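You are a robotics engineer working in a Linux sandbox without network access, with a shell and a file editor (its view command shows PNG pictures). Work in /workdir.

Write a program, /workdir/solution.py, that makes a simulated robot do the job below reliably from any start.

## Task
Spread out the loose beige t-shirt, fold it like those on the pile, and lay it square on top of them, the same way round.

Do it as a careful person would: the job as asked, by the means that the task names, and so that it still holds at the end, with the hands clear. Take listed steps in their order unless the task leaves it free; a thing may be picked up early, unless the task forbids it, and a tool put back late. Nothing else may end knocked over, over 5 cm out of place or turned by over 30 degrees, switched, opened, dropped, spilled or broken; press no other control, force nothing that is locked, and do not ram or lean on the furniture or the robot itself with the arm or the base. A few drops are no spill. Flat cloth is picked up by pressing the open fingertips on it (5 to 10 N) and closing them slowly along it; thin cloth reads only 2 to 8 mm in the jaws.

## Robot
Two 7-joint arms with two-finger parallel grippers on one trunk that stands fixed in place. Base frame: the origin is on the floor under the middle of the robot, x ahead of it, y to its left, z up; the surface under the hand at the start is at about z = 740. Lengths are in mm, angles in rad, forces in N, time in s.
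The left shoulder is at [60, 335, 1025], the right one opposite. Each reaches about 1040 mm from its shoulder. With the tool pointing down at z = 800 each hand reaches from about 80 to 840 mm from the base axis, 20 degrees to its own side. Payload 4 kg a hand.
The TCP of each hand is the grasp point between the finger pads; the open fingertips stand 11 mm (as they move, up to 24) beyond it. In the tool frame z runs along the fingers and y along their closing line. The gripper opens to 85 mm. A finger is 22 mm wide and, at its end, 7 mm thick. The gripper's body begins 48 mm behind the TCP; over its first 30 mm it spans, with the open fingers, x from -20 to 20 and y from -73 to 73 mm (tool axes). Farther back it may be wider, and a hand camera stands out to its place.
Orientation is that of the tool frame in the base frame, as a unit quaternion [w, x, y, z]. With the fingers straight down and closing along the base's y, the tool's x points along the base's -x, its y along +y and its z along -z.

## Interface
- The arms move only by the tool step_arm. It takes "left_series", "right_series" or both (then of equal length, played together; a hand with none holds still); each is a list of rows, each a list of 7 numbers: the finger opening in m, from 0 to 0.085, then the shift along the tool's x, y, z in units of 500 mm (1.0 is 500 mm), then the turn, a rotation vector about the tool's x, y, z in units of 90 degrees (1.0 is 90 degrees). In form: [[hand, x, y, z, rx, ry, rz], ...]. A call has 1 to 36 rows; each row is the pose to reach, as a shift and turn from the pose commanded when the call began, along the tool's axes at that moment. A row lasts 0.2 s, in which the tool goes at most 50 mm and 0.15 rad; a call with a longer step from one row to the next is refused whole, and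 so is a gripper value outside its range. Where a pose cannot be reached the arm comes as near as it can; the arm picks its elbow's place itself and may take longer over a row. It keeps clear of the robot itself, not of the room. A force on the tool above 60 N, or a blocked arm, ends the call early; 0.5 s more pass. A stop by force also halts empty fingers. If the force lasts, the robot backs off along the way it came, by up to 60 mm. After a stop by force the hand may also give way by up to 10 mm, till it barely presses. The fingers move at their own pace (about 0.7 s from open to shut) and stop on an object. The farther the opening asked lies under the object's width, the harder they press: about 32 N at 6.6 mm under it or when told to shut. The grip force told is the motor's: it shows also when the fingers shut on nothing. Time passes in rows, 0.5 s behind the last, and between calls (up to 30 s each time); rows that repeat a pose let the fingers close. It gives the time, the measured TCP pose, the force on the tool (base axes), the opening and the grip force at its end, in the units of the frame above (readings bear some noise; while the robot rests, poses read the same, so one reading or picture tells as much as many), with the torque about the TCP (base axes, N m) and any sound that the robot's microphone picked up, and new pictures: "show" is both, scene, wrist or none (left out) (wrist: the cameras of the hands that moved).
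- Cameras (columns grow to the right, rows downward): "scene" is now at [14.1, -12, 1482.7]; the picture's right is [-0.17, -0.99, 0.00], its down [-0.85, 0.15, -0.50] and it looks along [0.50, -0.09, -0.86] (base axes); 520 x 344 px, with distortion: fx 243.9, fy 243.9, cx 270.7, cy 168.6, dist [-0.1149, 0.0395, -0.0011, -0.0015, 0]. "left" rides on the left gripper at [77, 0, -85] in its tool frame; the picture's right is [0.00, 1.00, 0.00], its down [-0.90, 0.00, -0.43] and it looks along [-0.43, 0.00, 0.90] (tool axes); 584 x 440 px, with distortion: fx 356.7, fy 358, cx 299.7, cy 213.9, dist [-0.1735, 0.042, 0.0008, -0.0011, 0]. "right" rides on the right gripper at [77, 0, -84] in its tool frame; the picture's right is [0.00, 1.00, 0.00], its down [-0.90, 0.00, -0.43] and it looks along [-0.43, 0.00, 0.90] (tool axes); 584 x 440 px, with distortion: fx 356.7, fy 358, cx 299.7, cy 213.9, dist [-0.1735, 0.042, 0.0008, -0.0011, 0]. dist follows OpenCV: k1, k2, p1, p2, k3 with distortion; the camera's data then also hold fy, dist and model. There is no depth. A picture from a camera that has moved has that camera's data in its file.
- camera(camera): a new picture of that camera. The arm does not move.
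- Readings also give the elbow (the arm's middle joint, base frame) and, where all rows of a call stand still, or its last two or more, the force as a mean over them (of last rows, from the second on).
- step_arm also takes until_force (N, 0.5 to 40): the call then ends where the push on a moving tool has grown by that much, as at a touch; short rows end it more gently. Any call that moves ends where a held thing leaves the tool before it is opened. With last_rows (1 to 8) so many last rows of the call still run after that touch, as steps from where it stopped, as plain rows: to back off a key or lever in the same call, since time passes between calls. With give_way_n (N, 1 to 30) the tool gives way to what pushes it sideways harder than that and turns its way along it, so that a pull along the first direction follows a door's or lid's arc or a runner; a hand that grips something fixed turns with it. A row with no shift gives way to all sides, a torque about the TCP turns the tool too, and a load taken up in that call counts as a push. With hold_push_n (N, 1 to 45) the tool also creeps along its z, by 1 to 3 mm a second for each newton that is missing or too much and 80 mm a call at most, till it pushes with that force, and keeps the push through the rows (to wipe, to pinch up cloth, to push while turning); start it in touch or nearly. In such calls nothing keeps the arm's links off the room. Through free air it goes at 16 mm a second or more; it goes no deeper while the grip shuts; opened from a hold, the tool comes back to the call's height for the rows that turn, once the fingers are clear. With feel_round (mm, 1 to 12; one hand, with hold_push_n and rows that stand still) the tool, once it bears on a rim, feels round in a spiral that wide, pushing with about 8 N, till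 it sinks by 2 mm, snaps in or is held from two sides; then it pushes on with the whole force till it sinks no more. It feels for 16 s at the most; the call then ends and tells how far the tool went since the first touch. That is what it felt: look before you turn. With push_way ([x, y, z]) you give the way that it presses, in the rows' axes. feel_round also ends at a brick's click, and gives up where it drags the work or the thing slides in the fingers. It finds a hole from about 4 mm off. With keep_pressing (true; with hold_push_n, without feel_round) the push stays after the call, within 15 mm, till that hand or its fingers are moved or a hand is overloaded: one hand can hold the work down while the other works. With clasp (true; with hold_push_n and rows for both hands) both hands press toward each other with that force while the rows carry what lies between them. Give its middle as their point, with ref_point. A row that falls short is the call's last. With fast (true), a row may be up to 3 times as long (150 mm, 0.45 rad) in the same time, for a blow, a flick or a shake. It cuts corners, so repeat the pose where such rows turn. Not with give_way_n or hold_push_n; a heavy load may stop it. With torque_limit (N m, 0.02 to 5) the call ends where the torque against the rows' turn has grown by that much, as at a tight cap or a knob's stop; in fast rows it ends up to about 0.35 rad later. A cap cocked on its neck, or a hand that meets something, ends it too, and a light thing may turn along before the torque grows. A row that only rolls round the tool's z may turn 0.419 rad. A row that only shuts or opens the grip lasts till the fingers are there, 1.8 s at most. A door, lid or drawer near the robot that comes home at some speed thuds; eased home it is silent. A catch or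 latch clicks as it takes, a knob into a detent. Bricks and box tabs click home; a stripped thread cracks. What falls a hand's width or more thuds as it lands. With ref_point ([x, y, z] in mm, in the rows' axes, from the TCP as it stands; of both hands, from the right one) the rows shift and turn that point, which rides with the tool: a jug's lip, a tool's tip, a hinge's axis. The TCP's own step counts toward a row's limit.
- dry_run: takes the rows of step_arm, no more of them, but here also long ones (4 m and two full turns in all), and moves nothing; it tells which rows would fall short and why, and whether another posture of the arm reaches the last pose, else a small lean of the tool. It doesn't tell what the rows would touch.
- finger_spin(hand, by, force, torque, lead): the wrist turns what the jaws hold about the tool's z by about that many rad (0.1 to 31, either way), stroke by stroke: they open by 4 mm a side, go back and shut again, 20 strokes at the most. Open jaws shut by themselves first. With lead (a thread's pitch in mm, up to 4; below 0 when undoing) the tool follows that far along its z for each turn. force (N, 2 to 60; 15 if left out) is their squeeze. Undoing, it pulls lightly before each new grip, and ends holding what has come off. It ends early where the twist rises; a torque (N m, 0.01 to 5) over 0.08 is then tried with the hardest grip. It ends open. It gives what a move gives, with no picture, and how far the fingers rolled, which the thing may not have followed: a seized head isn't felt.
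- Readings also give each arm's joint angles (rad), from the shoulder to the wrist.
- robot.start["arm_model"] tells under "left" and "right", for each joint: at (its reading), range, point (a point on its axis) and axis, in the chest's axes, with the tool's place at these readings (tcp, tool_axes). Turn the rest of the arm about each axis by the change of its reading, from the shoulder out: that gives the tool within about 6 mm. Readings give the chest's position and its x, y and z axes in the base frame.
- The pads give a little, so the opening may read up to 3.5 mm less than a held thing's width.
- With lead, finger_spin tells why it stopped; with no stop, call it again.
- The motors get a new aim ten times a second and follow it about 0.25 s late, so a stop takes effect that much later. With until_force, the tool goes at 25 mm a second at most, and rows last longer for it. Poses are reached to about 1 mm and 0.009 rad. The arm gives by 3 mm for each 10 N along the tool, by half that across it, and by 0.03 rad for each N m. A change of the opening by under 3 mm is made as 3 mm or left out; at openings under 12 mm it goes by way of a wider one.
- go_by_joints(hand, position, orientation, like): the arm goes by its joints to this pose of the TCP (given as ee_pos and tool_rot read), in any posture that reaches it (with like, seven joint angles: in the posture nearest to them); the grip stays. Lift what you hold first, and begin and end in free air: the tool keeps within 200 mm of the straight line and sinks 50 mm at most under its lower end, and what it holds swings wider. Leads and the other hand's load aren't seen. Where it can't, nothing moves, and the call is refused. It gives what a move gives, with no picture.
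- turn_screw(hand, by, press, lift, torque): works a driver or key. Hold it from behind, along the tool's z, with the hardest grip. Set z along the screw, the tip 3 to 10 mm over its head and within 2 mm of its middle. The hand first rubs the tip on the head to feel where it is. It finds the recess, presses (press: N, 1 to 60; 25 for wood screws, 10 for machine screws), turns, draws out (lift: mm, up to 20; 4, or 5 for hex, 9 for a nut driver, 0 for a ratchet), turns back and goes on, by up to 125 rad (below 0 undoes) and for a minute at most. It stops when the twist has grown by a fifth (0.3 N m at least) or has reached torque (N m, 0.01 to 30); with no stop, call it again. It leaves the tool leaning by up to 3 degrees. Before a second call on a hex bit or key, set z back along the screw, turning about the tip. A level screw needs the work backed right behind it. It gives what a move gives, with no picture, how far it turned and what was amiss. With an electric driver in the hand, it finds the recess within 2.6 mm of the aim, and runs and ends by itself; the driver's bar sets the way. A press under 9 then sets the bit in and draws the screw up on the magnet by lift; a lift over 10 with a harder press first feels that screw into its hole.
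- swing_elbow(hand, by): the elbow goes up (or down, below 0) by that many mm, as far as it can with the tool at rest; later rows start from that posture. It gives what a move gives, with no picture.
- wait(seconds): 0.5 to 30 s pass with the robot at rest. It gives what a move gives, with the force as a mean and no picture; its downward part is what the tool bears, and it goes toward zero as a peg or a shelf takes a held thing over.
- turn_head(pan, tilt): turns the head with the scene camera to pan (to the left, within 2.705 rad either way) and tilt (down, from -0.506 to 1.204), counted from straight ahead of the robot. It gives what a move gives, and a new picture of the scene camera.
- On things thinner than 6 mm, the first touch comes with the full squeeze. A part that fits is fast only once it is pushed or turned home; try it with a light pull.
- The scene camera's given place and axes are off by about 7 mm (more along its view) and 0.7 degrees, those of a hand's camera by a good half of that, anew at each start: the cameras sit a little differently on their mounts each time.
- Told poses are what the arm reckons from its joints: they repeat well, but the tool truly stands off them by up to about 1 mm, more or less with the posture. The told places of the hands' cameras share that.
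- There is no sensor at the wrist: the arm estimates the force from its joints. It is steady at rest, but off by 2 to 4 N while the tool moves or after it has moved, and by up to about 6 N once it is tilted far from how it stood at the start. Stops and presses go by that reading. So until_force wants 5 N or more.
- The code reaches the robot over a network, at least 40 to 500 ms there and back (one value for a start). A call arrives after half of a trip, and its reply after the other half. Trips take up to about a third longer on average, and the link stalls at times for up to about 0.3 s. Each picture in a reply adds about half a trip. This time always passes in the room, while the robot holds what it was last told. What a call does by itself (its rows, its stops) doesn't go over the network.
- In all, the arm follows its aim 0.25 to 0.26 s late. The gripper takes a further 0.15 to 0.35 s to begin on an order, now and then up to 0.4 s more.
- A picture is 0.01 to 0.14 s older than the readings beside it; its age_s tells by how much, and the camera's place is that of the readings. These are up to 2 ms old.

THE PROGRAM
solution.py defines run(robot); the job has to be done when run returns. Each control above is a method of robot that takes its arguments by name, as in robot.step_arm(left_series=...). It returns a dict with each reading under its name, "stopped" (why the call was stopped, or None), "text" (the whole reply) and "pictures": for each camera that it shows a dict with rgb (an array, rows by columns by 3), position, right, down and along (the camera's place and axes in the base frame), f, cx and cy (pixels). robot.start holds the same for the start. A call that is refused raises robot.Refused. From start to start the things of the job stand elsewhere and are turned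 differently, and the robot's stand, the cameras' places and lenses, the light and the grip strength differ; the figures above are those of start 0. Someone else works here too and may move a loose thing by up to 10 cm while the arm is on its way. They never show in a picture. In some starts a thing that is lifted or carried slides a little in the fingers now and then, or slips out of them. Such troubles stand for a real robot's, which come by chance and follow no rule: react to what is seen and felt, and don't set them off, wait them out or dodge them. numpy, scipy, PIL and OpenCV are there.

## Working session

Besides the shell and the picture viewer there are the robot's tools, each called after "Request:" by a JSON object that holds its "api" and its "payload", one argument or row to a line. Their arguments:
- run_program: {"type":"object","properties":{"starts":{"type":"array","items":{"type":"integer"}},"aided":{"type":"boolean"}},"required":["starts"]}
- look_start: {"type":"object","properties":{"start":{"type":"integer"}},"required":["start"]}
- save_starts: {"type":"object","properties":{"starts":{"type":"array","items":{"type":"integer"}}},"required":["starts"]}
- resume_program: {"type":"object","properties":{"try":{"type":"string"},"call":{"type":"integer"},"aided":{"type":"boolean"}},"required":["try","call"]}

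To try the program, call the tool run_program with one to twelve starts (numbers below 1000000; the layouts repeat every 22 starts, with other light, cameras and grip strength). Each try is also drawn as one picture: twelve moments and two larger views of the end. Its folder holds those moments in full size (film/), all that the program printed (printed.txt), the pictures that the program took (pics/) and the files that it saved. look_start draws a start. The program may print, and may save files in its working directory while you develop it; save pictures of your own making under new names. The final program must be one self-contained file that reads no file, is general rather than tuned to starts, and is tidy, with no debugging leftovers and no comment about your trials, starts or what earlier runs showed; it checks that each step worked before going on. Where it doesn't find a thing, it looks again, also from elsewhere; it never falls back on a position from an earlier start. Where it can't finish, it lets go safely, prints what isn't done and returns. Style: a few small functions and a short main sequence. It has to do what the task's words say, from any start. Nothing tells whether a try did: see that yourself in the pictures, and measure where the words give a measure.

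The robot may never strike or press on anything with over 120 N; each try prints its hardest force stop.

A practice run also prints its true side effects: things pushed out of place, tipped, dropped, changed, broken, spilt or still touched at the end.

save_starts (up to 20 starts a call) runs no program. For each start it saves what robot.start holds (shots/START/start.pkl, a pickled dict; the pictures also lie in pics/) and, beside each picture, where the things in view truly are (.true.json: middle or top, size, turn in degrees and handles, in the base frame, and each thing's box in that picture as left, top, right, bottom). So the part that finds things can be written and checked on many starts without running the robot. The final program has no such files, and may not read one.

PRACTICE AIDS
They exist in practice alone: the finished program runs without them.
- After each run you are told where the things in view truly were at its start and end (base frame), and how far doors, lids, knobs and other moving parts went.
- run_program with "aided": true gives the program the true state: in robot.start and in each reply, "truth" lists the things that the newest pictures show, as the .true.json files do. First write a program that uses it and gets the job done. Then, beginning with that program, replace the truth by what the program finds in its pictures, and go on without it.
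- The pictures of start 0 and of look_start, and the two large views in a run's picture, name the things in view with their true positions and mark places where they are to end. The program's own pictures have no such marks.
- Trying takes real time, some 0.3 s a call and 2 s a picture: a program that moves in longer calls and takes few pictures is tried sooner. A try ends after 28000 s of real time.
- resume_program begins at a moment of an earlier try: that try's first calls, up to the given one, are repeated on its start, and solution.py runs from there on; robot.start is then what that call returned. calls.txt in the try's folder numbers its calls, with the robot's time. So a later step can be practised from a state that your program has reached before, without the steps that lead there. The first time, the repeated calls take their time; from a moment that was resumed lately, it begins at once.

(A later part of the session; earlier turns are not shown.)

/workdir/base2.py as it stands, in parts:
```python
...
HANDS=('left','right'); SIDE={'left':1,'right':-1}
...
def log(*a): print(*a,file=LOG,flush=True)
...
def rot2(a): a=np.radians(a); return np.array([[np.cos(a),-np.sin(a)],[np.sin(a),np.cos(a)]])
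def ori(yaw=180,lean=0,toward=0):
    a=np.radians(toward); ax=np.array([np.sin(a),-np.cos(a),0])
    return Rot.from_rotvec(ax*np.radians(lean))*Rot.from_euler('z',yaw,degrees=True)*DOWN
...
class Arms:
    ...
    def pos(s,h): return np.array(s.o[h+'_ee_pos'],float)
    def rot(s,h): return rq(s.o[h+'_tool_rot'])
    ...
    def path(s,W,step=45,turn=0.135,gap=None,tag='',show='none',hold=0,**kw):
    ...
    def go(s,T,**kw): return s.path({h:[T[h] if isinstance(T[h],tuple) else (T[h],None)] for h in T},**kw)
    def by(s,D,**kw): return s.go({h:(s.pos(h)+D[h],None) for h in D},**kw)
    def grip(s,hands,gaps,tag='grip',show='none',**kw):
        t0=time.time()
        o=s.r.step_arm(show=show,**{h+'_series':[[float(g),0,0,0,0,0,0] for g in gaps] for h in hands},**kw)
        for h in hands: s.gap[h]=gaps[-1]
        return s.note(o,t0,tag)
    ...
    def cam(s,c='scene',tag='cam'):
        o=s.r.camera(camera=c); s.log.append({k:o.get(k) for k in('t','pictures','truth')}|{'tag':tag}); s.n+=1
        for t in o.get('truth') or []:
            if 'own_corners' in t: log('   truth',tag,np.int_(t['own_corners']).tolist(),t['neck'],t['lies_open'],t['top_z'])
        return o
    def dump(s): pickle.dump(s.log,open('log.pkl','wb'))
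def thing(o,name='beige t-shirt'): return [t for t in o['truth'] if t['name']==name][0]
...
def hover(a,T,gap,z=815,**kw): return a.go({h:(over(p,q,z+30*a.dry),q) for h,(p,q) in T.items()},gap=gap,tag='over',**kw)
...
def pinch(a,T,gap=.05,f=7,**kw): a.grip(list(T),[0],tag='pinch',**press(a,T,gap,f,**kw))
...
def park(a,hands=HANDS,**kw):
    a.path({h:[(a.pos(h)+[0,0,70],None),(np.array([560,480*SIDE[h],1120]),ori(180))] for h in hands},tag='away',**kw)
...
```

View /workdir/pics/s.png

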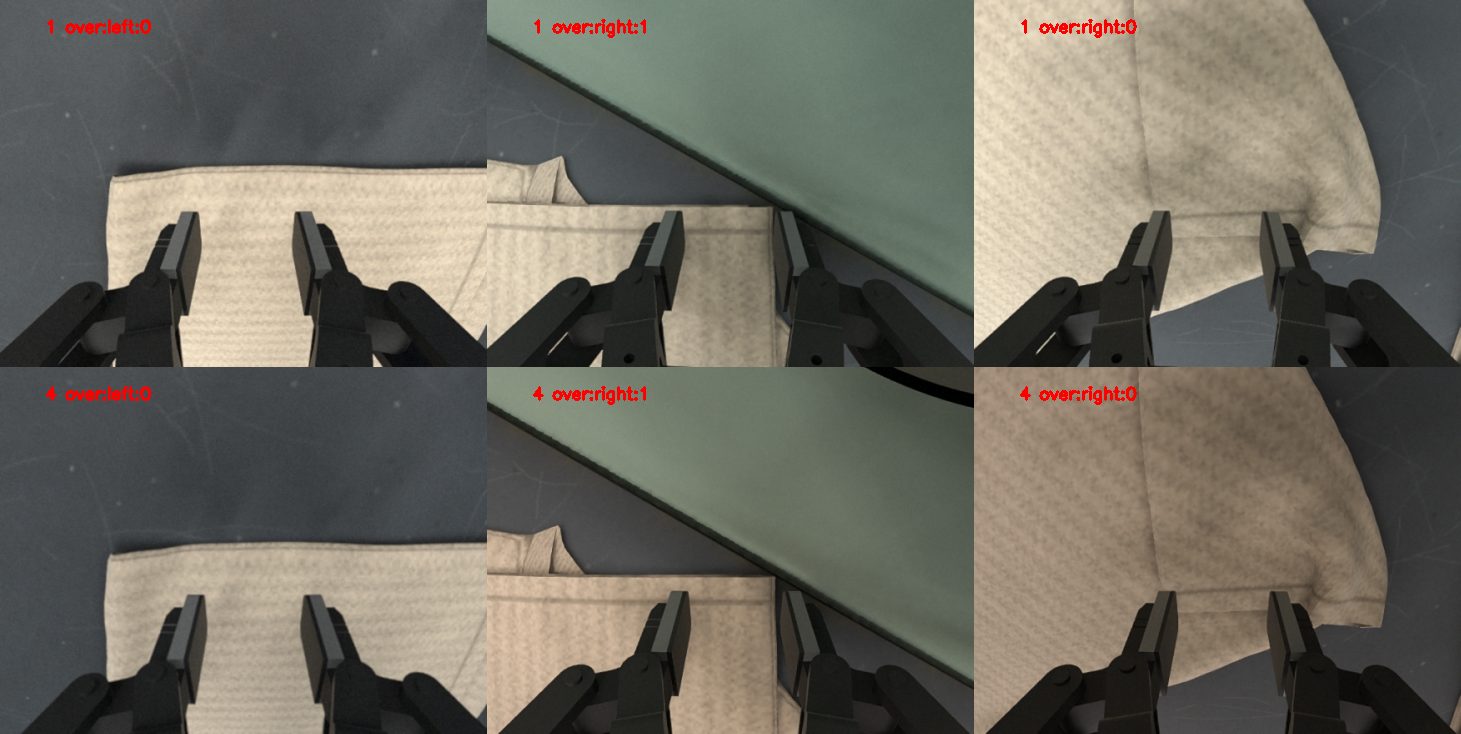

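```bash
cd /workdir; cat base2.py; echo ------; cat e11.py
```

```text
import numpy as np, pickle, time, cv2
from scipy.spatial.transform import Rotation as Rot
LOG=open('log.txt','w')
HANDS=('left','right'); SIDE={'left':1,'right':-1}
DOWN = Rot.from_quat([0,1,0,0])
def log(*a): print(*a,file=LOG,flush=True)
def rq(q): return Rot.from_quat([q[1],q[2],q[3],q[0]])
def wq(r): q=r.as_quat(); return [float(q[3]),*map(float,q[:3])]
def unit(v): return np.array(v,float)/np.linalg.norm(v)
def az(v): return np.degrees(np.arctan2(v[1],v[0]))
def dirv(a): return np.array([np.cos(np.radians(a)),np.sin(np.radians(a))])
def rot2(a): a=np.radians(a); return np.array([[np.cos(a),-np.sin(a)],[np.sin(a),np.cos(a)]])
def ori(yaw=180,lean=0,toward=0):
    a=np.radians(toward); ax=np.array([np.sin(a),-np.cos(a),0])
    return Rot.from_rotvec(ax*np.radians(lean))*Rot.from_euler('z',yaw,degrees=True)*DOWN
def shoulder(h): return np.array([60,335*SIDE[h],1025.])
def in_reach(h,p,q,lo=265,hi=708):
    d=p-shoulder(h); D=np.linalg.norm(d); u=d/D; z=q.apply([0,0,1]); phi=np.arccos(np.clip(z@u,-1,1))
    bound=lambda r:np.arccos(np.clip((D*D+310**2-r*r)/(620*D),-1,1))
    return Rot.from_rotvec(unit(np.cross(z,u))*(phi-np.clip(phi,bound(lo),bound(hi))))*q
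def level(h,p,yaw,lean=0):
    """tool over p that leans only about its closing line, as little beyond `lean` as reach allows"""
    P=np.array([*p[:2],770.])
    for l in sorted(range(-60,61,2),key=lambda l:abs(l-lean)):
        q=ori(yaw,l,yaw-180)
        if all(270<np.linalg.norm(P+[0,0,dz]-310*q.apply([0,0,1])-shoulder(h))<700 for dz in(0,40)): return q
    return ori(yaw,lean,yaw-180)
class Arms:
    def __init__(s,robot):
        s.r=robot; s.o=robot.start; s.gap={h:(0.085 if s.o[h+'_finger_gap']>80 else 0.0 if s.o[h+'_finger_gap']<14 else s.o[h+'_finger_gap']/1000) for h in HANDS}; s.n=0; s.log=[]; s.dry=False
    def pos(s,h): return np.array(s.o[h+'_ee_pos'],float)
    def rot(s,h): return rq(s.o[h+'_tool_rot'])
    def note(s,o,t0,tag=''):
        s.o=o; s.n+=1
        keep=[l for l in o['text'].split('\n') if not any(k in l for k in('mean force','stopped in','_pos','_rot','_force:','_moment','_gap','angles','elbow:','chest','head pan','allow')) and not l.startswith('t: ')]
        log(f"[{s.n}] {tag} t={o['t']} real={time.time()-t0:.0f}",*[f"{h[0]}:{np.round(s.pos(h)).astype(int).tolist()} F{np.round(o[h+'_force']).astype(int).tolist()} g{o[h+'_finger_gap']} j{o[h+'_joint angles'][6]:.1f}" for h in HANDS],o['stopped'] or '',*keep)
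        s.log.append({k:o.get(k) for k in('t','pictures','truth')}|{'tag':tag})
        return o
    def rows(s,h,poses):
        p0,q0=s.pos(h),s.rot(h)
        return [[float(s.gap[h]),*map(float,q0.inv().apply(p-p0)/500),*map(float,(q0.inv()*q).as_rotvec()/(np.pi/2))] for p,q in poses]
    def path(s,W,step=45,turn=0.135,gap=None,tag='',show='none',hold=0,**kw):
        cur={h:(s.pos(h),s.rot(h)) for h in W}; last=dict(cur); out=[]
        far=lambda A,B:max(max(np.linalg.norm(A[h][0]-B[h][0])/step,(A[h][1].inv()*B[h][1]).magnitude()/turn) for h in W)
        for k in range(len(next(iter(W.values())))):
            nx={h:(np.array(W[h][k][0],float),W[h][k][1] if W[h][k][1] is not None else cur[h][1]) for h in W}
            def at(u):
                P={h:cur[h][0]+(nx[h][0]-cur[h][0])*u for h in W}
                return {h:(P[h],in_reach(h,P[h],cur[h][1]*Rot.from_rotvec((cur[h][1].inv()*nx[h][1]).as_rotvec()*u))) for h in W}
            u=0; du=1/np.ceil(max(1,far(cur,nx)))
            while u<1-1e-9:
                d=min(du,1-u)
                while far(last,at(u+d))>1.03 and d>1e-4: d*=.7
                u+=d; last=at(u); out.append(last)
            cur=nx
        out+=[out[-1]]*hold; n=len(out)
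        if gap is not None:
            for h in W: s.gap[h]=gap
        i=0
        while i<n:
            j=min([n,i+36]+[k for k in range(i+1,n) if any((s.rot(h).inv()*out[k][h][1]).magnitude()>2.8 for h in W)])
            t0=time.time()
            o=s.r.step_arm(show=show if j==n else 'none',**{h+'_series':s.rows(h,[r[h] for r in out[i:j]]) for h in W},**kw)
            s.note(o,t0,tag); i=j
            if o['stopped'] or 'out of reach' in o['text']: raise RuntimeError(tag)
        return o
    def go(s,T,**kw): return s.path({h:[T[h] if isinstance(T[h],tuple) else (T[h],None)] for h in T},**kw)
    def by(s,D,**kw): return s.go({h:(s.pos(h)+D[h],None) for h in D},**kw)
    def grip(s,hands,gaps,tag='grip',show='none',**kw):
        t0=time.time()
        o=s.r.step_arm(show=show,**{h+'_series':[[float(g),0,0,0,0,0,0] for g in gaps] for h in hands},**kw)
        for h in hands: s.gap[h]=gaps[-1]
        return s.note(o,t0,tag)
    def joints(s,h,p,q,like):
        t0=time.time(); o=s.r.go_by_joints(hand=h,position=list(map(float,p)),orientation=wq(q),like=like); s.note(o,t0,'joints')
    def head(s,pan,tilt,tag='head'):
        t0=time.time(); return s.note(s.r.turn_head(pan=pan,tilt=tilt),t0,tag)
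    def cam(s,c='scene',tag='cam'):
        o=s.r.camera(camera=c); s.log.append({k:o.get(k) for k in('t','pictures','truth')}|{'tag':tag}); s.n+=1
        for t in o.get('truth') or []:
            if 'own_corners' in t: log('   truth',tag,np.int_(t['own_corners']).tolist(),t['neck'],t['lies_open'],t['top_z'])
        return o
    def dump(s): pickle.dump(s.log,open('log.pkl','wb'))
def thing(o,name='beige t-shirt'): return [t for t in o['truth'] if t['name']==name][0]
CENTRES=[[467, -50], [452, 79], [466, 31], [502, 20], [511, 1], [422, 51], [465, 42], [485, 54], [439, 9], [461, 156], [464, 48], [466, -101], [475, 16], [508, -30], [476, -42], [480, 132], [432, 19], [500, 26], [490, -95], [446, 62], [491, -41], [448, 27]]
def layout(robot): return int(np.argmin(np.linalg.norm(np.array(CENTRES)-thing(robot.start)['centre'][:2],axis=1)))
PILES=[[469, -594], [419, -444], [419, -494], [469, -494], [419, -494], [419, -494], [419, -494], [419, -494], [419, -494], [419, -394], [419, -494], [469, -594], [419, -494], [419, -544], [419, -544], [419, -394], [419, -494], [419, -494], [469, -594], [419, -494], [419, -544], [419, -494]]
P0=np.array([[486,284],[712,-157],[431,-213],[531,272],[656,-93]],float)-[656,-93]
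def frame(t,idx=(0,1,2,3,4)):
    P=np.array([c[:2] for c in t['own_corners']]+[t['neck'][:2]])[list(idx)]; Q=P0[list(idx)]
    A=Q-Q.mean(0);B=P-P.mean(0)
    a=np.degrees(np.arctan2((A[:,0]*B[:,1]-A[:,1]*B[:,0]).sum(),(A*B).sum()))
    return P.mean(0)-rot2(a)@Q.mean(0),a
def over(p,q,z):
    return np.array([*(np.array(p[:2])-q.apply([0,0,8])[:2]),z])
def pushkw(a,H,f):
    if a.dry: return {}
    way=unit(np.mean([a.rot(h).inv().apply([0,0,-1]) for h in H],0))
    return dict(hold_push_n=float(max(1,f+np.mean([a.o[h+'_force'][2] for h in H]))),push_way=[float(v) for v in way])
def hover(a,T,gap,z=815,**kw): return a.go({h:(over(p,q,z+30*a.dry),q) for h,(p,q) in T.items()},gap=gap,tag='over',**kw)
def press(a,T,gap,f,z=771,rows=4):
    a.go({h:(over(p,q,z+30*a.dry),q) for h,(p,q) in T.items()},step=15,gap=gap,tag='down',hold=2); kw=pushkw(a,list(T),f)
    a.grip(list(T),[gap]*rows,tag='press',**kw); return kw
def pinch(a,T,gap=.05,f=7,**kw): a.grip(list(T),[0],tag='pinch',**press(a,T,gap,f,**kw))
def ready(a):
    for h in HANDS: a.joints(h,[450,330*SIDE[h],1000],ori(180),[0,0.6,0,1.4,0,1.1,0])
def park(a,hands=HANDS,**kw):
    a.path({h:[(a.pos(h)+[0,0,70],None),(np.array([560,480*SIDE[h],1120]),ori(180))] for h in hands},tag='away',**kw)
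def drag(a,pts,o,th,goal):
    F=lambda p,o,th:o+rot2(th)@np.array(p,float); q=ori(180,35,0)
    T={h:(F(pts[h],o,th),q) for h in HANDS}
    hover(a,T,0.04); kw=press(a,T,.04,6)
    a.by({h:[*(F(pts[h],goal,0)-T[h][0]),0] for h in HANDS},step=20,tag='drag',**kw)
------
DRY=False
def run(robot):
    a=Arms(robot); a.dry=DRY; up=30*DRY
    try:
        t=thing(robot.start); k=layout(robot); pile=np.array(PILES[k],float); xe=pile[0]-229; yc=pile[1]+487
        sep=k%3; rel=(k//3)%2; ryaw=[90,330][(k//6)%2]; sweep=k%2
        log('VARIANT sep',sep,'rel',rel,'ryaw',ryaw,'sweep',sweep)
        ready(a); a.head(0,1.0)
        o,th=frame(t); F=lambda p:o+rot2(th)@np.array(p,float); goal=np.array([xe+640,yc])
        drag(a,{'left':(-54,200),'right':(-45,-140)},o,th,goal); park(a)
        t=thing(a.cam(tag='dragged')); o,th=frame(t) if not DRY else (goal,0); log('frame',o-goal,th)
        # sleeve
        T={'right':(F((-226,-156)),ori(165+th))}; hover(a,T,.04,show='wrist'); pinch(a,T,.04,4,z=774,rows=3)
        S=a.pos('right'); E=np.array([*F((-150,-356)),772+up])
        a.path({'right':[((S+E)/2+[0,0,105],ori(th+198,15,30)),(E,ori(th+231,30,30))]},step=30,tag='flip')
        a.grip(['right'],[.04])
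        if sweep: a.by({'right':[31,-25,0]},step=15)
        park(a,['right']); t=thing(a.cam(tag='sleeve'))
        if not DRY: o,th=frame(t,(0,1,3,4))
        log('frame',o-goal,th)
        # hem
        yaw=th+27; n=dirv(yaw); e=dirv(yaw+90); L,R=F((-170,377)),F((56,-64)); pr=R+e*28-n*17
        TR=(pr,level('right',pr,180+yaw,30))
        if sep==0:
            TL=(L-e*25-n*16,ori(180+yaw,20,yaw)); hover(a,{'left':TL,'right':TR},.03,show='wrist')
            pinch(a,{'left':TL},.03,3,z=772,rows=3); pinch(a,{'right':TR})
        else:
            TL=(F((-326,284)),ori(270+yaw)); hover(a,{'left':TL,'right':TR},.04,show='wrist')
            pinch(a,{'left':TL,'right':TR},.04)
            d,z=[0,(e*65-n*125,20),(e*62-n*90,45)][sep]
            a.path({'left':[(a.pos('left')+[*(d*.15),z],None),(a.pos('left')+[*d,z],None)],'right':[(a.pos('right')+[*(d*.15),40],None),(a.pos('right')+[*d,90],None)]},step=20,tag='shift')
            a.grip(['left'],[.04]); a.by({'left':[30,0,150]},tag='look',show='wrist')
            if not DRY: L2=np.array(thing(a.o)['own_corners'][0][:2]); log('moved',rot2(-th)@(L2-o),np.array(thing(a.o)['own_corners'][3])-t['own_corners'][3])
            else: L2=L+d
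            TL=(L2-e*15-n*14,level('left',L2,270+yaw)); hover(a,{'left':TL},.05); pinch(a,{'left':TL})
        S={h:a.pos(h) for h in HANDS}; Q={h:a.rot(h) for h in HANDS}
        E={h:np.array([*F((-662+35*rel,226*SIDE[h])),780+55*rel+up]) for h in HANDS}
        for h in HANDS: E[h][0]=max(E[h][0],172)
        M={'left':np.array([*F((-410,260)),975]),'right':np.array([*F((-310,-190)),1085])}
        Y={'left':[270,180][sep==0]+th,'right':ryaw+th}; Y0={'left':[270,180][sep==0]+yaw,'right':180+yaw}
        a.go({h:(S[h]+(M[h]-S[h])*.3,None) for h in HANDS},step=35,tag='peel',show='wrist')
        a.path({h:[(M[h],ori((Y0[h]+Y[h])/2)),(E[h],ori(Y[h]))] for h in HANDS},step=40,tag='unfold')
        a.grip(HANDS,[.05])
        a.path({h:[(a.pos(h)+[0,0,80],None),(np.array([450,400*SIDE[h],1050]),ori(180+(Y[h]-180)/3))] for h in HANDS},tag='away')
        park(a); t=thing(a.cam(tag='unfolded'))
        def flat(t):
            C=np.array(t['own_corners'])[:,:2]; nk=np.array(t['neck'][:2]); return nk,az(nk-(C[0]+C[1])/2)
        o,th=flat(t) if not DRY else (goal,0); goal=np.array([xe+668,yc])
        if t['lies_open']<.8 and not DRY: return
        drag(a,{'left':(-60,170),'right':(-60,-170)},o,th,goal); park(a)
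        t=thing(a.cam(tag='spread')); o,th=flat(t) if not DRY else (goal,0); log('frame',o-goal,th)
        for far,near in(HANDS,HANDS[::-1]):
            s=SIDE[far]; P={far:F((-45,134*s)),near:F((-615,134*s))}; T={h:(P[h],level(h,P[h],180+th,35*(h==far))) for h in HANDS}
            a.go({near:([*P[near],900],T[near][1])},tag='near'); hover(a,T,.05); pinch(a,T)
            S={h:a.pos(h) for h in HANDS}; Q={h:a.rot(h) for h in HANDS}; H={far:230,near:135}
            wp=lambda h,u,v:(S[h]+[*(dirv(th+90)*-s*H[h]*u),H[h]*v],Q[h])
            a.path({h:[wp(h,.15,.25),wp(h,1,1),wp(h,1,.85),wp(h,0,.03)] for h in HANDS},step=32,tag='fold')
            a.grip(HANDS,[.025]); a.by({h:[0,0,90] for h in HANDS},tag='up'); park(a,[near]); park(a,[far]); t=thing(a.cam(tag='folded'))
        if not DRY: o=np.array(t['neck'][:2])
        T={'left':(F((-348,112)),ori(90+th,40,-90+th)),'right':(F((-348,-105)),ori(90+th))}
        hover(a,T,.05); pinch(a,{'left':T['left']}); pinch(a,{'right':T['right']})
        S={h:a.pos(h) for h in HANDS}; Q={h:a.rot(h) for h in HANDS}; c=F((-348,0)); off={h:np.array([*(rot2(-th)@(S[h][:2]-c)),0]) for h in HANDS}
        wp=lambda h,x,y,z:(np.array([x,y,z])+off[h],Q[h])
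        a.path({h:[wp(h,c[0]+30,c[1],850),wp(h,c[0]+100,c[1],1200)] for h in HANDS},tag='lift',step=35,show='scene')
        x0=pile[0]-186+5
        a.path({h:[wp(h,x0+330,pile[1]+150,1200),wp(h,x0+372,pile[1],1175)] for h in HANDS},tag='carry',step=30,hold=4,show='scene')
        a.path({h:[wp(h,x0+365,pile[1],1160),wp(h,x0,pile[1],812+up)] for h in HANDS},tag='lay',step=25)
        a.grip(HANDS,[.025]); a.by({h:[0,0,100] for h in HANDS},tag='up'); park(a,['left']); park(a,['right']); a.cam(tag='end')
        a.go({'right':([pile[0]-120,pile[1],1130],ori(180))},tag='look',show='wrist')
    except RuntimeError as e: log('ABORT',e)
    finally: a.dump()
```

```bash
cd /workdir; cat vis.py; echo -----; cat lib.py; echo ----; cat tg.py; ls; nproc; free -g
```

```text
import cv2
import numpy as np
from scipy import ndimage
from scipy.optimize import least_squares
TABLE=743; CELL=2.0
XS=np.arange(100,1000,CELL); YS=np.arange(-900,700,CELL)
GRID=np.stack(np.meshgrid(XS,YS,indexing='ij'),-1)
def heading(a): return np.array([np.cos(np.radians(a)),np.sin(np.radians(a))])
def turn(a): return np.array([heading(a),heading(a+90)]).T
def top_view(picture,z=TABLE):
    ray=np.dstack([GRID,np.full(GRID.shape[:2],z)])-picture['position']
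    depth=np.maximum(ray@picture['along'],1e-3); x,y=ray@picture['right']/depth,ray@picture['down']/depth
    k1,k2,p1,p2,k3=picture['dist']; r2=np.minimum(x*x+y*y,9); g=1+k1*r2+k2*r2**2+k3*r2**3
    u=picture['cx']+picture['f']*(x*g+2*p1*x*y+p2*(r2+2*x*x)); v=picture['cy']+picture['fy']*(y*g+p1*(r2+2*y*y)+2*p2*x*y)
    rows,cols=picture['rgb'].shape[:2]; seen=(r2<3)&(u>2)&(u<cols-3)&(v>2)&(v<rows-3)
    u,v=(np.where(seen,w,-9).astype(np.float32) for w in(u,v))
    rgb=cv2.GaussianBlur(picture['rgb'].astype(np.float32),(0,0),.6)
    return cv2.remap(rgb,u,v,cv2.INTER_LINEAR),seen
def cloth_in(rgb,seen):
    warm=rgb[...,0]-rgb[...,2]
    beige=np.median(rgb[seen&(warm>=.75*np.percentile(warm[seen],98))],0)
    rel=rgb/beige; light=rel.mean(-1)
    tint=cv2.GaussianBlur(rel[...,0]-rel[...,2],(0,0),1)/np.maximum(light,.05)
    mask=seen&(light>.6)&(tint>-.11)
    return ndimage.binary_fill_holes(ndimage.binary_opening(mask,iterations=2)),light,tint
HALF=[(0,0),(2,45),(21,76),(0,96),(-42,205),(-152,372),(-287,288),(-268,243),(-675,242)]
PATTERN=np.array(HALF+[(x,-y) for x,y in HALF[:0:-1]],float)
def keep_side(poly,normal,offset):
    d=poly@normal-offset; out=[]
    for i in range(len(poly)):
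        if (d[i-1]<0)!=(d[i]<0): out.append(poly[i-1]+(poly[i]-poly[i-1])*d[i-1]/(d[i-1]-d[i]))
        if d[i]<0: out.append(poly[i])
    return np.array(out).reshape(-1,2)
def mirror(p,crease):
    n=heading(crease[0]); return p-2*np.multiply.outer(np.dot(p,n)-crease[1],n)
-----
import numpy as np, cv2, pickle, time
from scipy.spatial.transform import Rotation as Rot

def project(pic, P):
    d = np.asarray(P, float) - pic['position']
    z = d @ pic['along']
    zz = np.maximum(z, 1e-3)
    x, y = d @ pic['right'] / zz, d @ pic['down'] / zz
    k1, k2, p1, p2, k3 = pic.get('dist', [0]*5)
    r2 = x*x + y*y
    g = 1 + k1*r2 + k2*r2**2 + k3*r2**3
    u = pic['cx'] + pic['f']*(x*g + 2*p1*x*y + p2*(r2+2*x*x))
    v = pic['cy'] + pic.get('fy', pic['f'])*(y*g + p1*(r2+2*y*y) + 2*p2*x*y)
    bad = (z < 1) | (r2 > 3.0)
    return np.where(bad, -1e4, u), np.where(bad, -1e4, v)

def ortho(pic, z=742, box=(100, 1000, -850, 850), res=1.0):
    xs = np.arange(box[1], box[0], -res); ys = np.arange(box[3], box[2], -res)
    X, Y = np.meshgrid(xs, ys, indexing='ij')
    u, v = project(pic, np.stack([X, Y, np.full_like(X, z, dtype=float)], -1))
    im = cv2.remap(pic['rgb'], u.astype(np.float32), v.astype(np.float32), cv2.INTER_CUBIC)
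    h, w = pic['rgb'].shape[:2]
    return im, (u > 1) & (u < w-2) & (v > 1) & (v < h-2)

def grid(im, box, res, step=100):
    im = np.ascontiguousarray(im)
    for x in range(int(np.ceil(box[0]/step))*step, int(box[1]), step):
        r = int((box[1]-x)/res); cv2.line(im, (0, r), (12, r), (255, 255, 0)); cv2.putText(im, str(x), (14, r+4), 0, .4, (255, 255, 0))
        for y in range(int(np.ceil(box[2]/step))*step, int(box[3]), step):
            c = int((box[3]-y)/res); cv2.drawMarker(im, (c, r), (255, 0, 0), cv2.MARKER_CROSS, 5)
    for y in range(int(np.ceil(box[2]/step))*step, int(box[3]), step):
        c = int((box[3]-y)/res); cv2.putText(im, str(y), (c-12, 12), 0, .4, (255, 255, 0))
    return im
def save(name, im): cv2.imwrite(name, im[:, :, ::-1])
----
# tg.py RUN tag[:cam[:n]] box res cols [starts] ; box relative to (xe, pile_y+490), or with prefix p relative to the pile's middle
import sys,glob,re
from lib import *
PILES=[[469, -594], [419, -444], [419, -494], [469, -494], [419, -494], [419, -494], [419, -494], [419, -494], [419, -494], [419, -394], [419, -494], [469, -594], [419, -494], [419, -544], [419, -544], [419, -394], [419, -494], [419, -494], [469, -594], [419, -494], [419, -544], [419, -494]]
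runs=sorted(glob.glob(f'runs/{int(sys.argv[1]):03d}_*'),key=lambda s:int(re.findall(r'\d+',s)[-1]))
onp=sys.argv[3][0]=='p'; raw=sys.argv[3]=='raw'
rel=None if raw else [int(v) for v in sys.argv[3].lstrip('p').split(',')]; res=float(sys.argv[4]); cols=int(sys.argv[5]); ims=[]
only=[int(v) for v in sys.argv[6].split(',')] if len(sys.argv)>6 else None
for r in runs:
    k=int(r.split('start')[-1])
    if only and k not in only: continue
    p=PILES[k%22]; c=p if onp else (p[0]-229,p[1]+490)
    L=[l for l in pickle.load(open(r+'/log.pkl','rb')) if l['pictures']]
    for it in sys.argv[2].split(','):
        tag,cam,n=(it.split(':')+['scene','0'][len(it.split(':'))-1:])
        P=[l for l in L if cam in l['pictures'] and l['tag']==tag]
        if len(P)<=max(int(n),0): continue
        pic=P[int(n)]['pictures'][cam]
        if raw: im=cv2.resize(pic['rgb'],None,fx=1/res,fy=1/res,interpolation=cv2.INTER_AREA)
        else:
            box=(c[0]+rel[0],c[0]+rel[1],c[1]+rel[2],c[1]+rel[3]); im=grid(ortho(pic,792 if onp else 745,box,res)[0],box,res)
            if onp: cv2.rectangle(im,(int((rel[3]-143)/res),int((rel[1]-186)/res)),(int((rel[3]+143)/res),int((rel[1]+186)/res)),(0,255,0))
        cv2.putText(im,f"{k} {it}",(45,32),0,.55,(255,0,0),2); ims.append(im)
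H=max(i.shape[0] for i in ims); W=max(i.shape[1] for i in ims); ims=[np.pad(i,((0,H-i.shape[0]),(0,W-i.shape[1]),(0,0))) for i in ims]
while len(ims)%cols: ims.append(np.zeros_like(ims[0]))
save('pics/s.png',np.vstack([np.hstack(ims[i:i+cols]) for i in range(0,len(ims),cols)]))
base.py
base2.py
e1.py
e10.py
e11.py
e2.py
e3.py
e4.py
e5.py
e6.py
e7.py
e8.py
e9.py
lay.py
lib.py
mont.py
multi.py
pics
runs
sheet.py
shots
solution.py
start0
tg.py
top.py
tops.py
v1.py
v2.py
v3.py
v4.py
v5.py
vis.py
2
               total        used        free      shared  buff/cache   available
Mem:               3           0           3           0           0           3
Swap:              0           0           0
```

```bash
cd /workdir; python tg.py 16 spread,folded:scene:0,folded:scene:1 -100,760,-450,450 2.4 6 1,2,4,5,7,10; ls runs | tail -14; ls runs/016_start1 2>/dev/null; python -c "
import cv2; print(cv2.imread('pics/s.png').shape)"
```

```text
015_start2
015_start9
016_start0
016_start1
016_start10
016_start11
016_start2
016_start3
016_start4
016_start5
016_start6
016_start7
016_start8
016_start9
calls.txt
film
film.png
log.pkl
log.txt
pics
printed.txt
solution.py
(1077, 2250, 3)
```

View /workdir/pics/s.png

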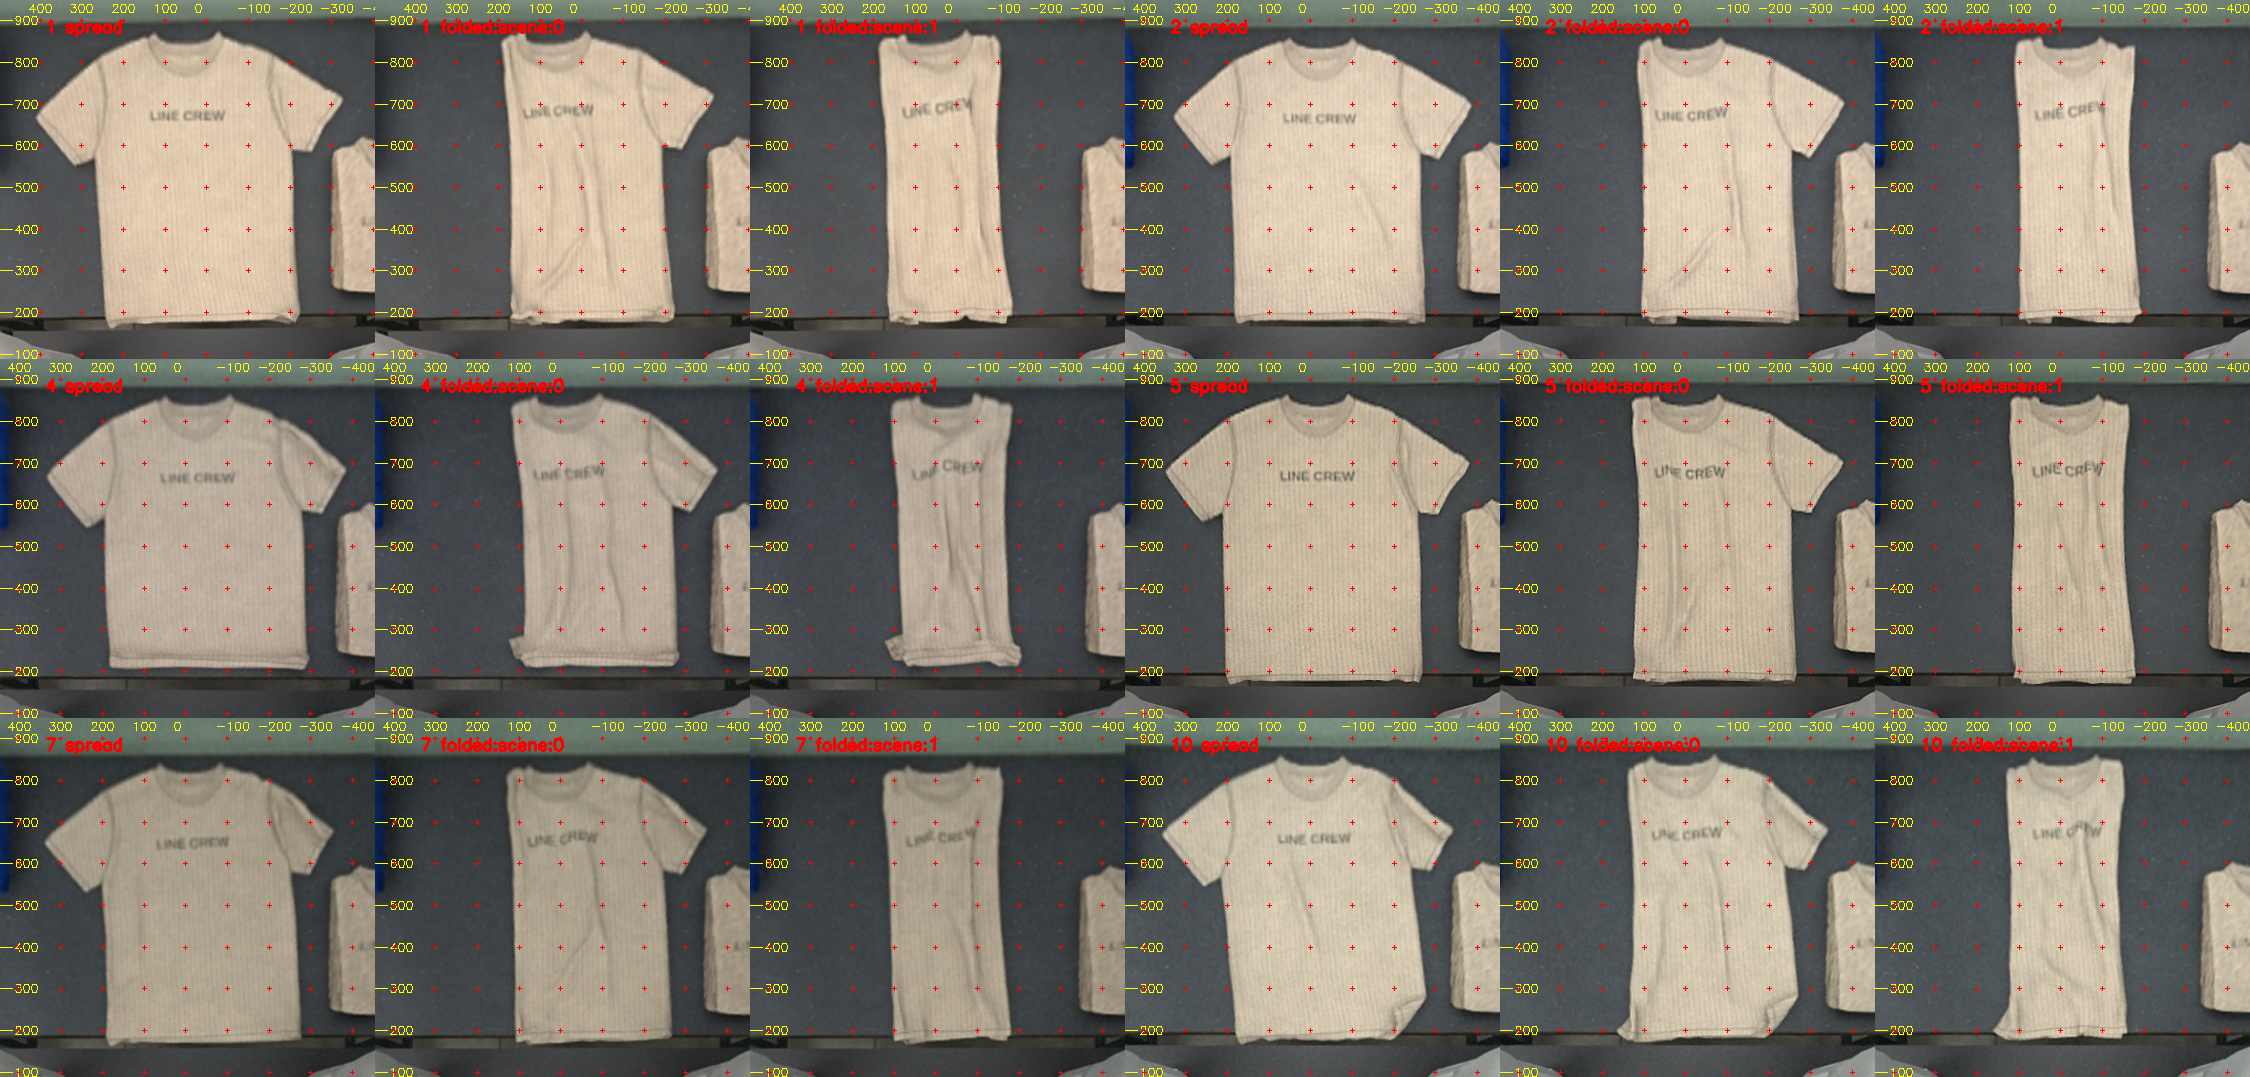

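View /workdir/start0/pics/000_scene.png

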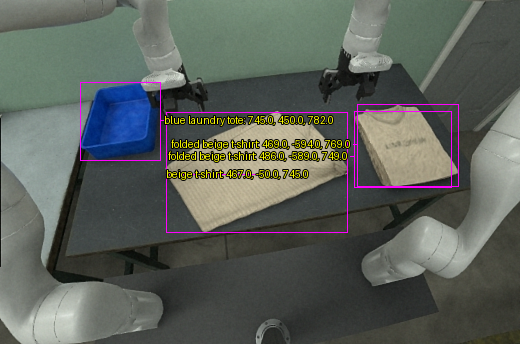

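```bash
cd /workdir; grep -n "camera" runs/016_start5/calls.txt; grep -n -A1 "cam\|truth" runs/016_start5/log.txt | grep truth; tail -22 runs/016_start5/log.txt | cut -c1-220; python - <<'E'
import pickle
L=pickle.load(open('runs/016_start5/log.pkl','rb'))
for l in L:
    if l['tag']=='folded': print(l['truth'])
E
```

```text
9:9 31.1 s camera
18:18 51.5 s camera
35:35 93.8 s camera
41:41 104.9 s camera
52:52 138.7 s camera
63:63 173.8 s camera
78:78 219.1 s camera
10:   truth dragged [[658, 372, 748], [873, -69, 742], [599, -122, 753], [703, 358, 741]] [815.0, -6.0, 742.0] 0.53 774.0
20:   truth sleeve [[648, 351, 748], [886, -82, 742], [668, -353, 757], [694, 340, 741]] [825.0, -21.0, 742.0] 0.57 760.0
39:   truth unfolded [[174, 195, 691], [173, -266, 702], [632, -335, 758], [682, 334, 741]] [817.0, -24.0, 742.0] 0.93 761.0
45:   truth spread [[171, 202, 728], [172, -252, 751], [713, -357, 743], [691, 334, 741]] [833.0, -14.0, 742.0] 0.96 760.0
57:   truth folded [[187, 56, 721], [175, -247, 756], [714, -354, 744], [727, -74, 750]] [834.0, -2.0, 742.0] 0.73 769.0
68:   truth folded [[187, 52, 723], [188, -86, 730], [730, 25, 749], [726, -75, 749]] [834.0, -8.0, 742.0] 0.53 773.0
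83:   truth end [[518, -366, 797], [500, -633, 752], [534, -612, 780], [504, -479, 793]] [578.0, -484.0, 781.0] 0.34 815.0
[58] fold t=162.2 real=80 l:[218, -158, 770] F[1, 4, 6] g4.0 j-1.5 r:[790, -147, 768] F[-1, 1, 2] g3.6 j-0.8 
[59] grip t=164.5 real=39 l:[217, -158, 771] F[0, 1, 2] g24.8 j-1.5 r:[789, -150, 768] F[0, -2, 2] g24.8 j-0.8 
[60] up t=165.5 real=12 l:[218, -157, 859] F[1, 0, 0] g24.8 j-1.5 r:[789, -148, 855] F[1, 0, -1] g24.8 j-0.7 
[61] away t=170.7 real=7 l:[565, 477, 1120] F[1, 2, 0] g24.8 j0.3 r:[789, -148, 856] F[0, 0, -1] g24.8 j-0.7 
[62] away t=173.7 real=3 l:[564, 477, 1120] F[0, 1, 0] g24.8 j0.3 r:[558, -481, 1119] F[-2, 0, 1] g24.8 j0.2 
   truth folded [[187, 52, 723], [188, -86, 730], [730, 25, 749], [726, -75, 749]] [834.0, -8.0, 742.0] 0.53 773.0
[64] over t=177.9 real=4 l:[486, 104, 814] F[2, 0, 2] g50.1 j1.8 r:[488, -119, 814] F[-1, 1, -1] g49.7 j-2.0 
[65] down t=179.5 real=7 l:[484, 103, 771] F[0, 1, 3] g50.1 j1.9 r:[488, -119, 814] F[-1, 1, -1] g49.7 j-2.0 
[66] press t=180.9 real=10 l:[484, 103, 766] F[1, 1, 7] g50.1 j1.9 r:[488, -119, 814] F[-1, 1, -1] g49.7 j-2.0 
[67] pinch t=184.7 real=40 l:[486, 103, 768] F[2, 0, 11] g4.0 j1.9 r:[488, -119, 814] F[-1, 1, -1] g49.7 j-2.0 
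[68] down t=186.4 real=28 l:[486, 103, 768] F[2, 0, 11] g4.0 j1.9 r:[488, -119, 771] F[-1, 1, 0] g49.7 j-2.0 
[69] press t=187.8 real=21 l:[486, 103, 768] F[2, 0, 11] g4.0 j1.9 r:[488, -118, 765] F[-2, 0, 7] g50.1 j-2.0 
[70] pinch t=193.4 real=100 l:[486, 103, 768] F[2, 0, 11] g4.0 j1.9 r:[488, -118, 768] F[-1, 0, 7] g4.0 j-2.0 
[71] lift t=196.9 real=46 l:[588, 100, 1195] F[2, 1, 0] g4.0 j1.2 r:[589, -117, 1195] F[0, 0, -2] g3.6 j-1.9 
[72] carry t=201.9 real=53 l:[610, -377, 1175] F[1, 2, 1] g4.0 j0.7 r:[610, -598, 1174] F[0, 1, -1] g3.6 j-1.1 
[73] lay t=207.7 real=85 l:[241, -379, 815] F[3, 1, 4] g4.0 j0.4 r:[239, -600, 813] F[1, 1, 2] g4.0 j-0.4 
[74] grip t=209.1 real=22 l:[240, -379, 813] F[0, 1, 2] g24.8 j0.5 r:[239, -599, 812] F[0, 1, 0] g24.8 j-0.4 
[75] up t=210.3 real=17 l:[240, -379, 912] F[2, 1, 1] g24.8 j0.4 r:[238, -599, 912] F[-1, 0, 0] g24.8 j-0.5 
[76] away t=215.5 real=8 l:[557, 481, 1122] F[0, 2, 0] g24.8 j0.4 r:[238, -599, 912] F[-1, 0, 1] g24.8 j-0.5 
[77] away t=218.9 real=7 l:[557, 480, 1122] F[1, 2, -1] g24.8 j0.4 r:[560, -479, 1119] F[0, 1, 1] g24.8 j0.2 
   truth end [[518, -366, 797], [500, -633, 752], [534, -612, 780], [504, -479, 793]] [578.0, -484.0, 781.0] 0.34 815.0
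[79] look t=221.1 real=5 l:[558, 480, 1121] F[1, 2, 0] g24.8 j0.4 r:[299, -494, 1129] F[0, 1, 1] g24.8 j0.6 
[{'name': 'beige t-shirt', 'centre': [535.0, -56.0, 745.0], 'corners': [[178.0, 126.0, 762.0], [173.0, -254.0, 746.0], [699.0, -371.0, 745.0], [816.0, 130.0, 761.0]], 'top_z': 769.0, 'own_corners': [[187.0, 56.0, 721.0], [175.0, -247.0, 756.0], [714.0, -354.0, 744.0], [727.0, -74.0, 750.0]], 'lies_open': 0.73, 'neck': [834.0, -2.0, 742.0]}, {'name': 'folded beige t-shirt', 'centre': [419.0, -494.0, 769.0], 'size': [286.0, 372.0, 20.0], 'yaw': -89.0, 'tilt': 0, 'foot_top_z': [760.0, 779.0]}, {'name': 'blue laundry tote', 'centre': [695.0, 550.0, 782.0], 'size': [300.0, 230.0, 85.0], 'yaw': 0.0, 'tilt': 0, 'foot_top_z': [740.0, 825.0]}, {'name': 'folded beige t-shirt', 'centre': [436.0, -489.0, 749.0], 'size': [286.0, 372.0, 20.0], 'yaw': -91.0, 'tilt': 0, 'foot_top_z': [736.0, 762.0]}]
[{'name': 'beige t-shirt', 'centre': [537.0, -19.0, 747.0], 'corners': [[180.0, 114.0, 754.0], [173.0, -166.0, 736.0], [825.0, -149.0, 756.0], [816.0, 120.0, 767.0]], 'top_z': 773.0, 'own_corners': [[187.0, 52.0, 723.0], [188.0, -86.0, 730.0], [730.0, 25.0, 749.0], [726.0, -75.0, 749.0]], 'lies_open': 0.53, 'neck': [834.0, -8.0, 742.0]}, {'name': 'folded beige t-shirt', 'centre': [419.0, -494.0, 769.0], 'size': [286.0, 372.0, 20.0], 'yaw': -89.0, 'tilt': 0, 'foot_top_z': [760.0, 779.0]}, {'name': 'blue laundry tote', 'centre': [695.0, 550.0, 782.0], 'size': [300.0, 230.0, 85.0], 'yaw': 0.0, 'tilt': 0, 'foot_top_z': [740.0, 825.0]}, {'name': 'folded beige t-shirt', 'centre': [436.0, -489.0, 749.0], 'size': [286.0, 372.0, 20.0], 'yaw': -91.0, 'tilt': 0, 'foot_top_z': [736.0, 762.0]}]
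```

```bash
cd /workdir; cat > e12.py <<'E'
DRY=False
def run(robot):
    a=Arms(robot); a.dry=DRY; up=30*DRY
    try:
        t=thing(robot.start); pile=np.array([419.,-494]); xe=pile[0]-229
        o=np.array(t['neck'][:2])+[0,-12]; th=0.5; F=lambda p:o+rot2(th)@np.array(p,float)
        c=F((-335,-5)); T={h:(c+rot2(th)@[0,103*SIDE[h]],ori(180+90*SIDE[h]+th)) for h in HANDS}
        hover(a,T,.05,show='wrist'); pinch(a,T)
        S={h:a.pos(h) for h in HANDS}; Q={h:a.rot(h) for h in HANDS}
        wp=lambda h,dx,z,w:(S[h]+[dx,w*SIDE[h],z],Q[h])
        back=xe+110-c[0]
        a.path({h:[wp(h,30,55,5),wp(h,250,250,10)] for h in HANDS},step=35,tag='peel',show='scene')
        a.path({h:[wp(h,240,215,10),wp(h,30,170,10)] for h in HANDS},step=35,tag='mid',show='scene')
        a.path({h:[wp(h,back+90,100,10),wp(h,back,10,10)] for h in HANDS},step=35,tag='back')
        a.grip(HANDS,[.03]); a.by({h:[0,0,90] for h in HANDS},tag='up'); park(a); t=thing(a.cam(tag='half'))
        a.go({'right':([xe+260,c[1],1130],ori(180))},tag='look',show='wrist')
    except RuntimeError as e: log('ABORT',e)
    finally: a.dump()
E
cat base2.py e12.py > solution.py
```

```text
(no output)
```

Request:
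{"api": "resume_program", "payload": {
  "try": "016_start5",
  "call": 63,
  "aided": true
}}

```text
start 5: the program ran to its end; ended at 205 s after 12 calls; force stops 0; side effects: none; picture: runs/017_start5/film.png
truly, at the start (base frame, mm): beige t-shirt middle [422.0, 51.0, 745.0], its own corners (two of the hem, then the upper outer ends) [[431.0, 385.0, 748.0], [670.0, -50.0, 742.0], [390.0, -114.0, 752.0], [477.0, 374.0, 741.0]], the middle of its top edge [612.0, 13.0, 742.0], 54% lying open
truly, at the end (base frame, mm): beige t-shirt middle [453.0, -17.0, 753.0], its own corners (two of the hem, then the upper outer ends) [[597.0, 54.0, 757.0], [575.0, -84.0, 749.0], [509.0, 26.0, 754.0], [506.0, -58.0, 745.0]], the middle of its top edge [618.0, -6.0, 742.0], 29% lying open; blue laundry tote middle [695.0, 550.0, 782.0], turned 0.0 degrees
```

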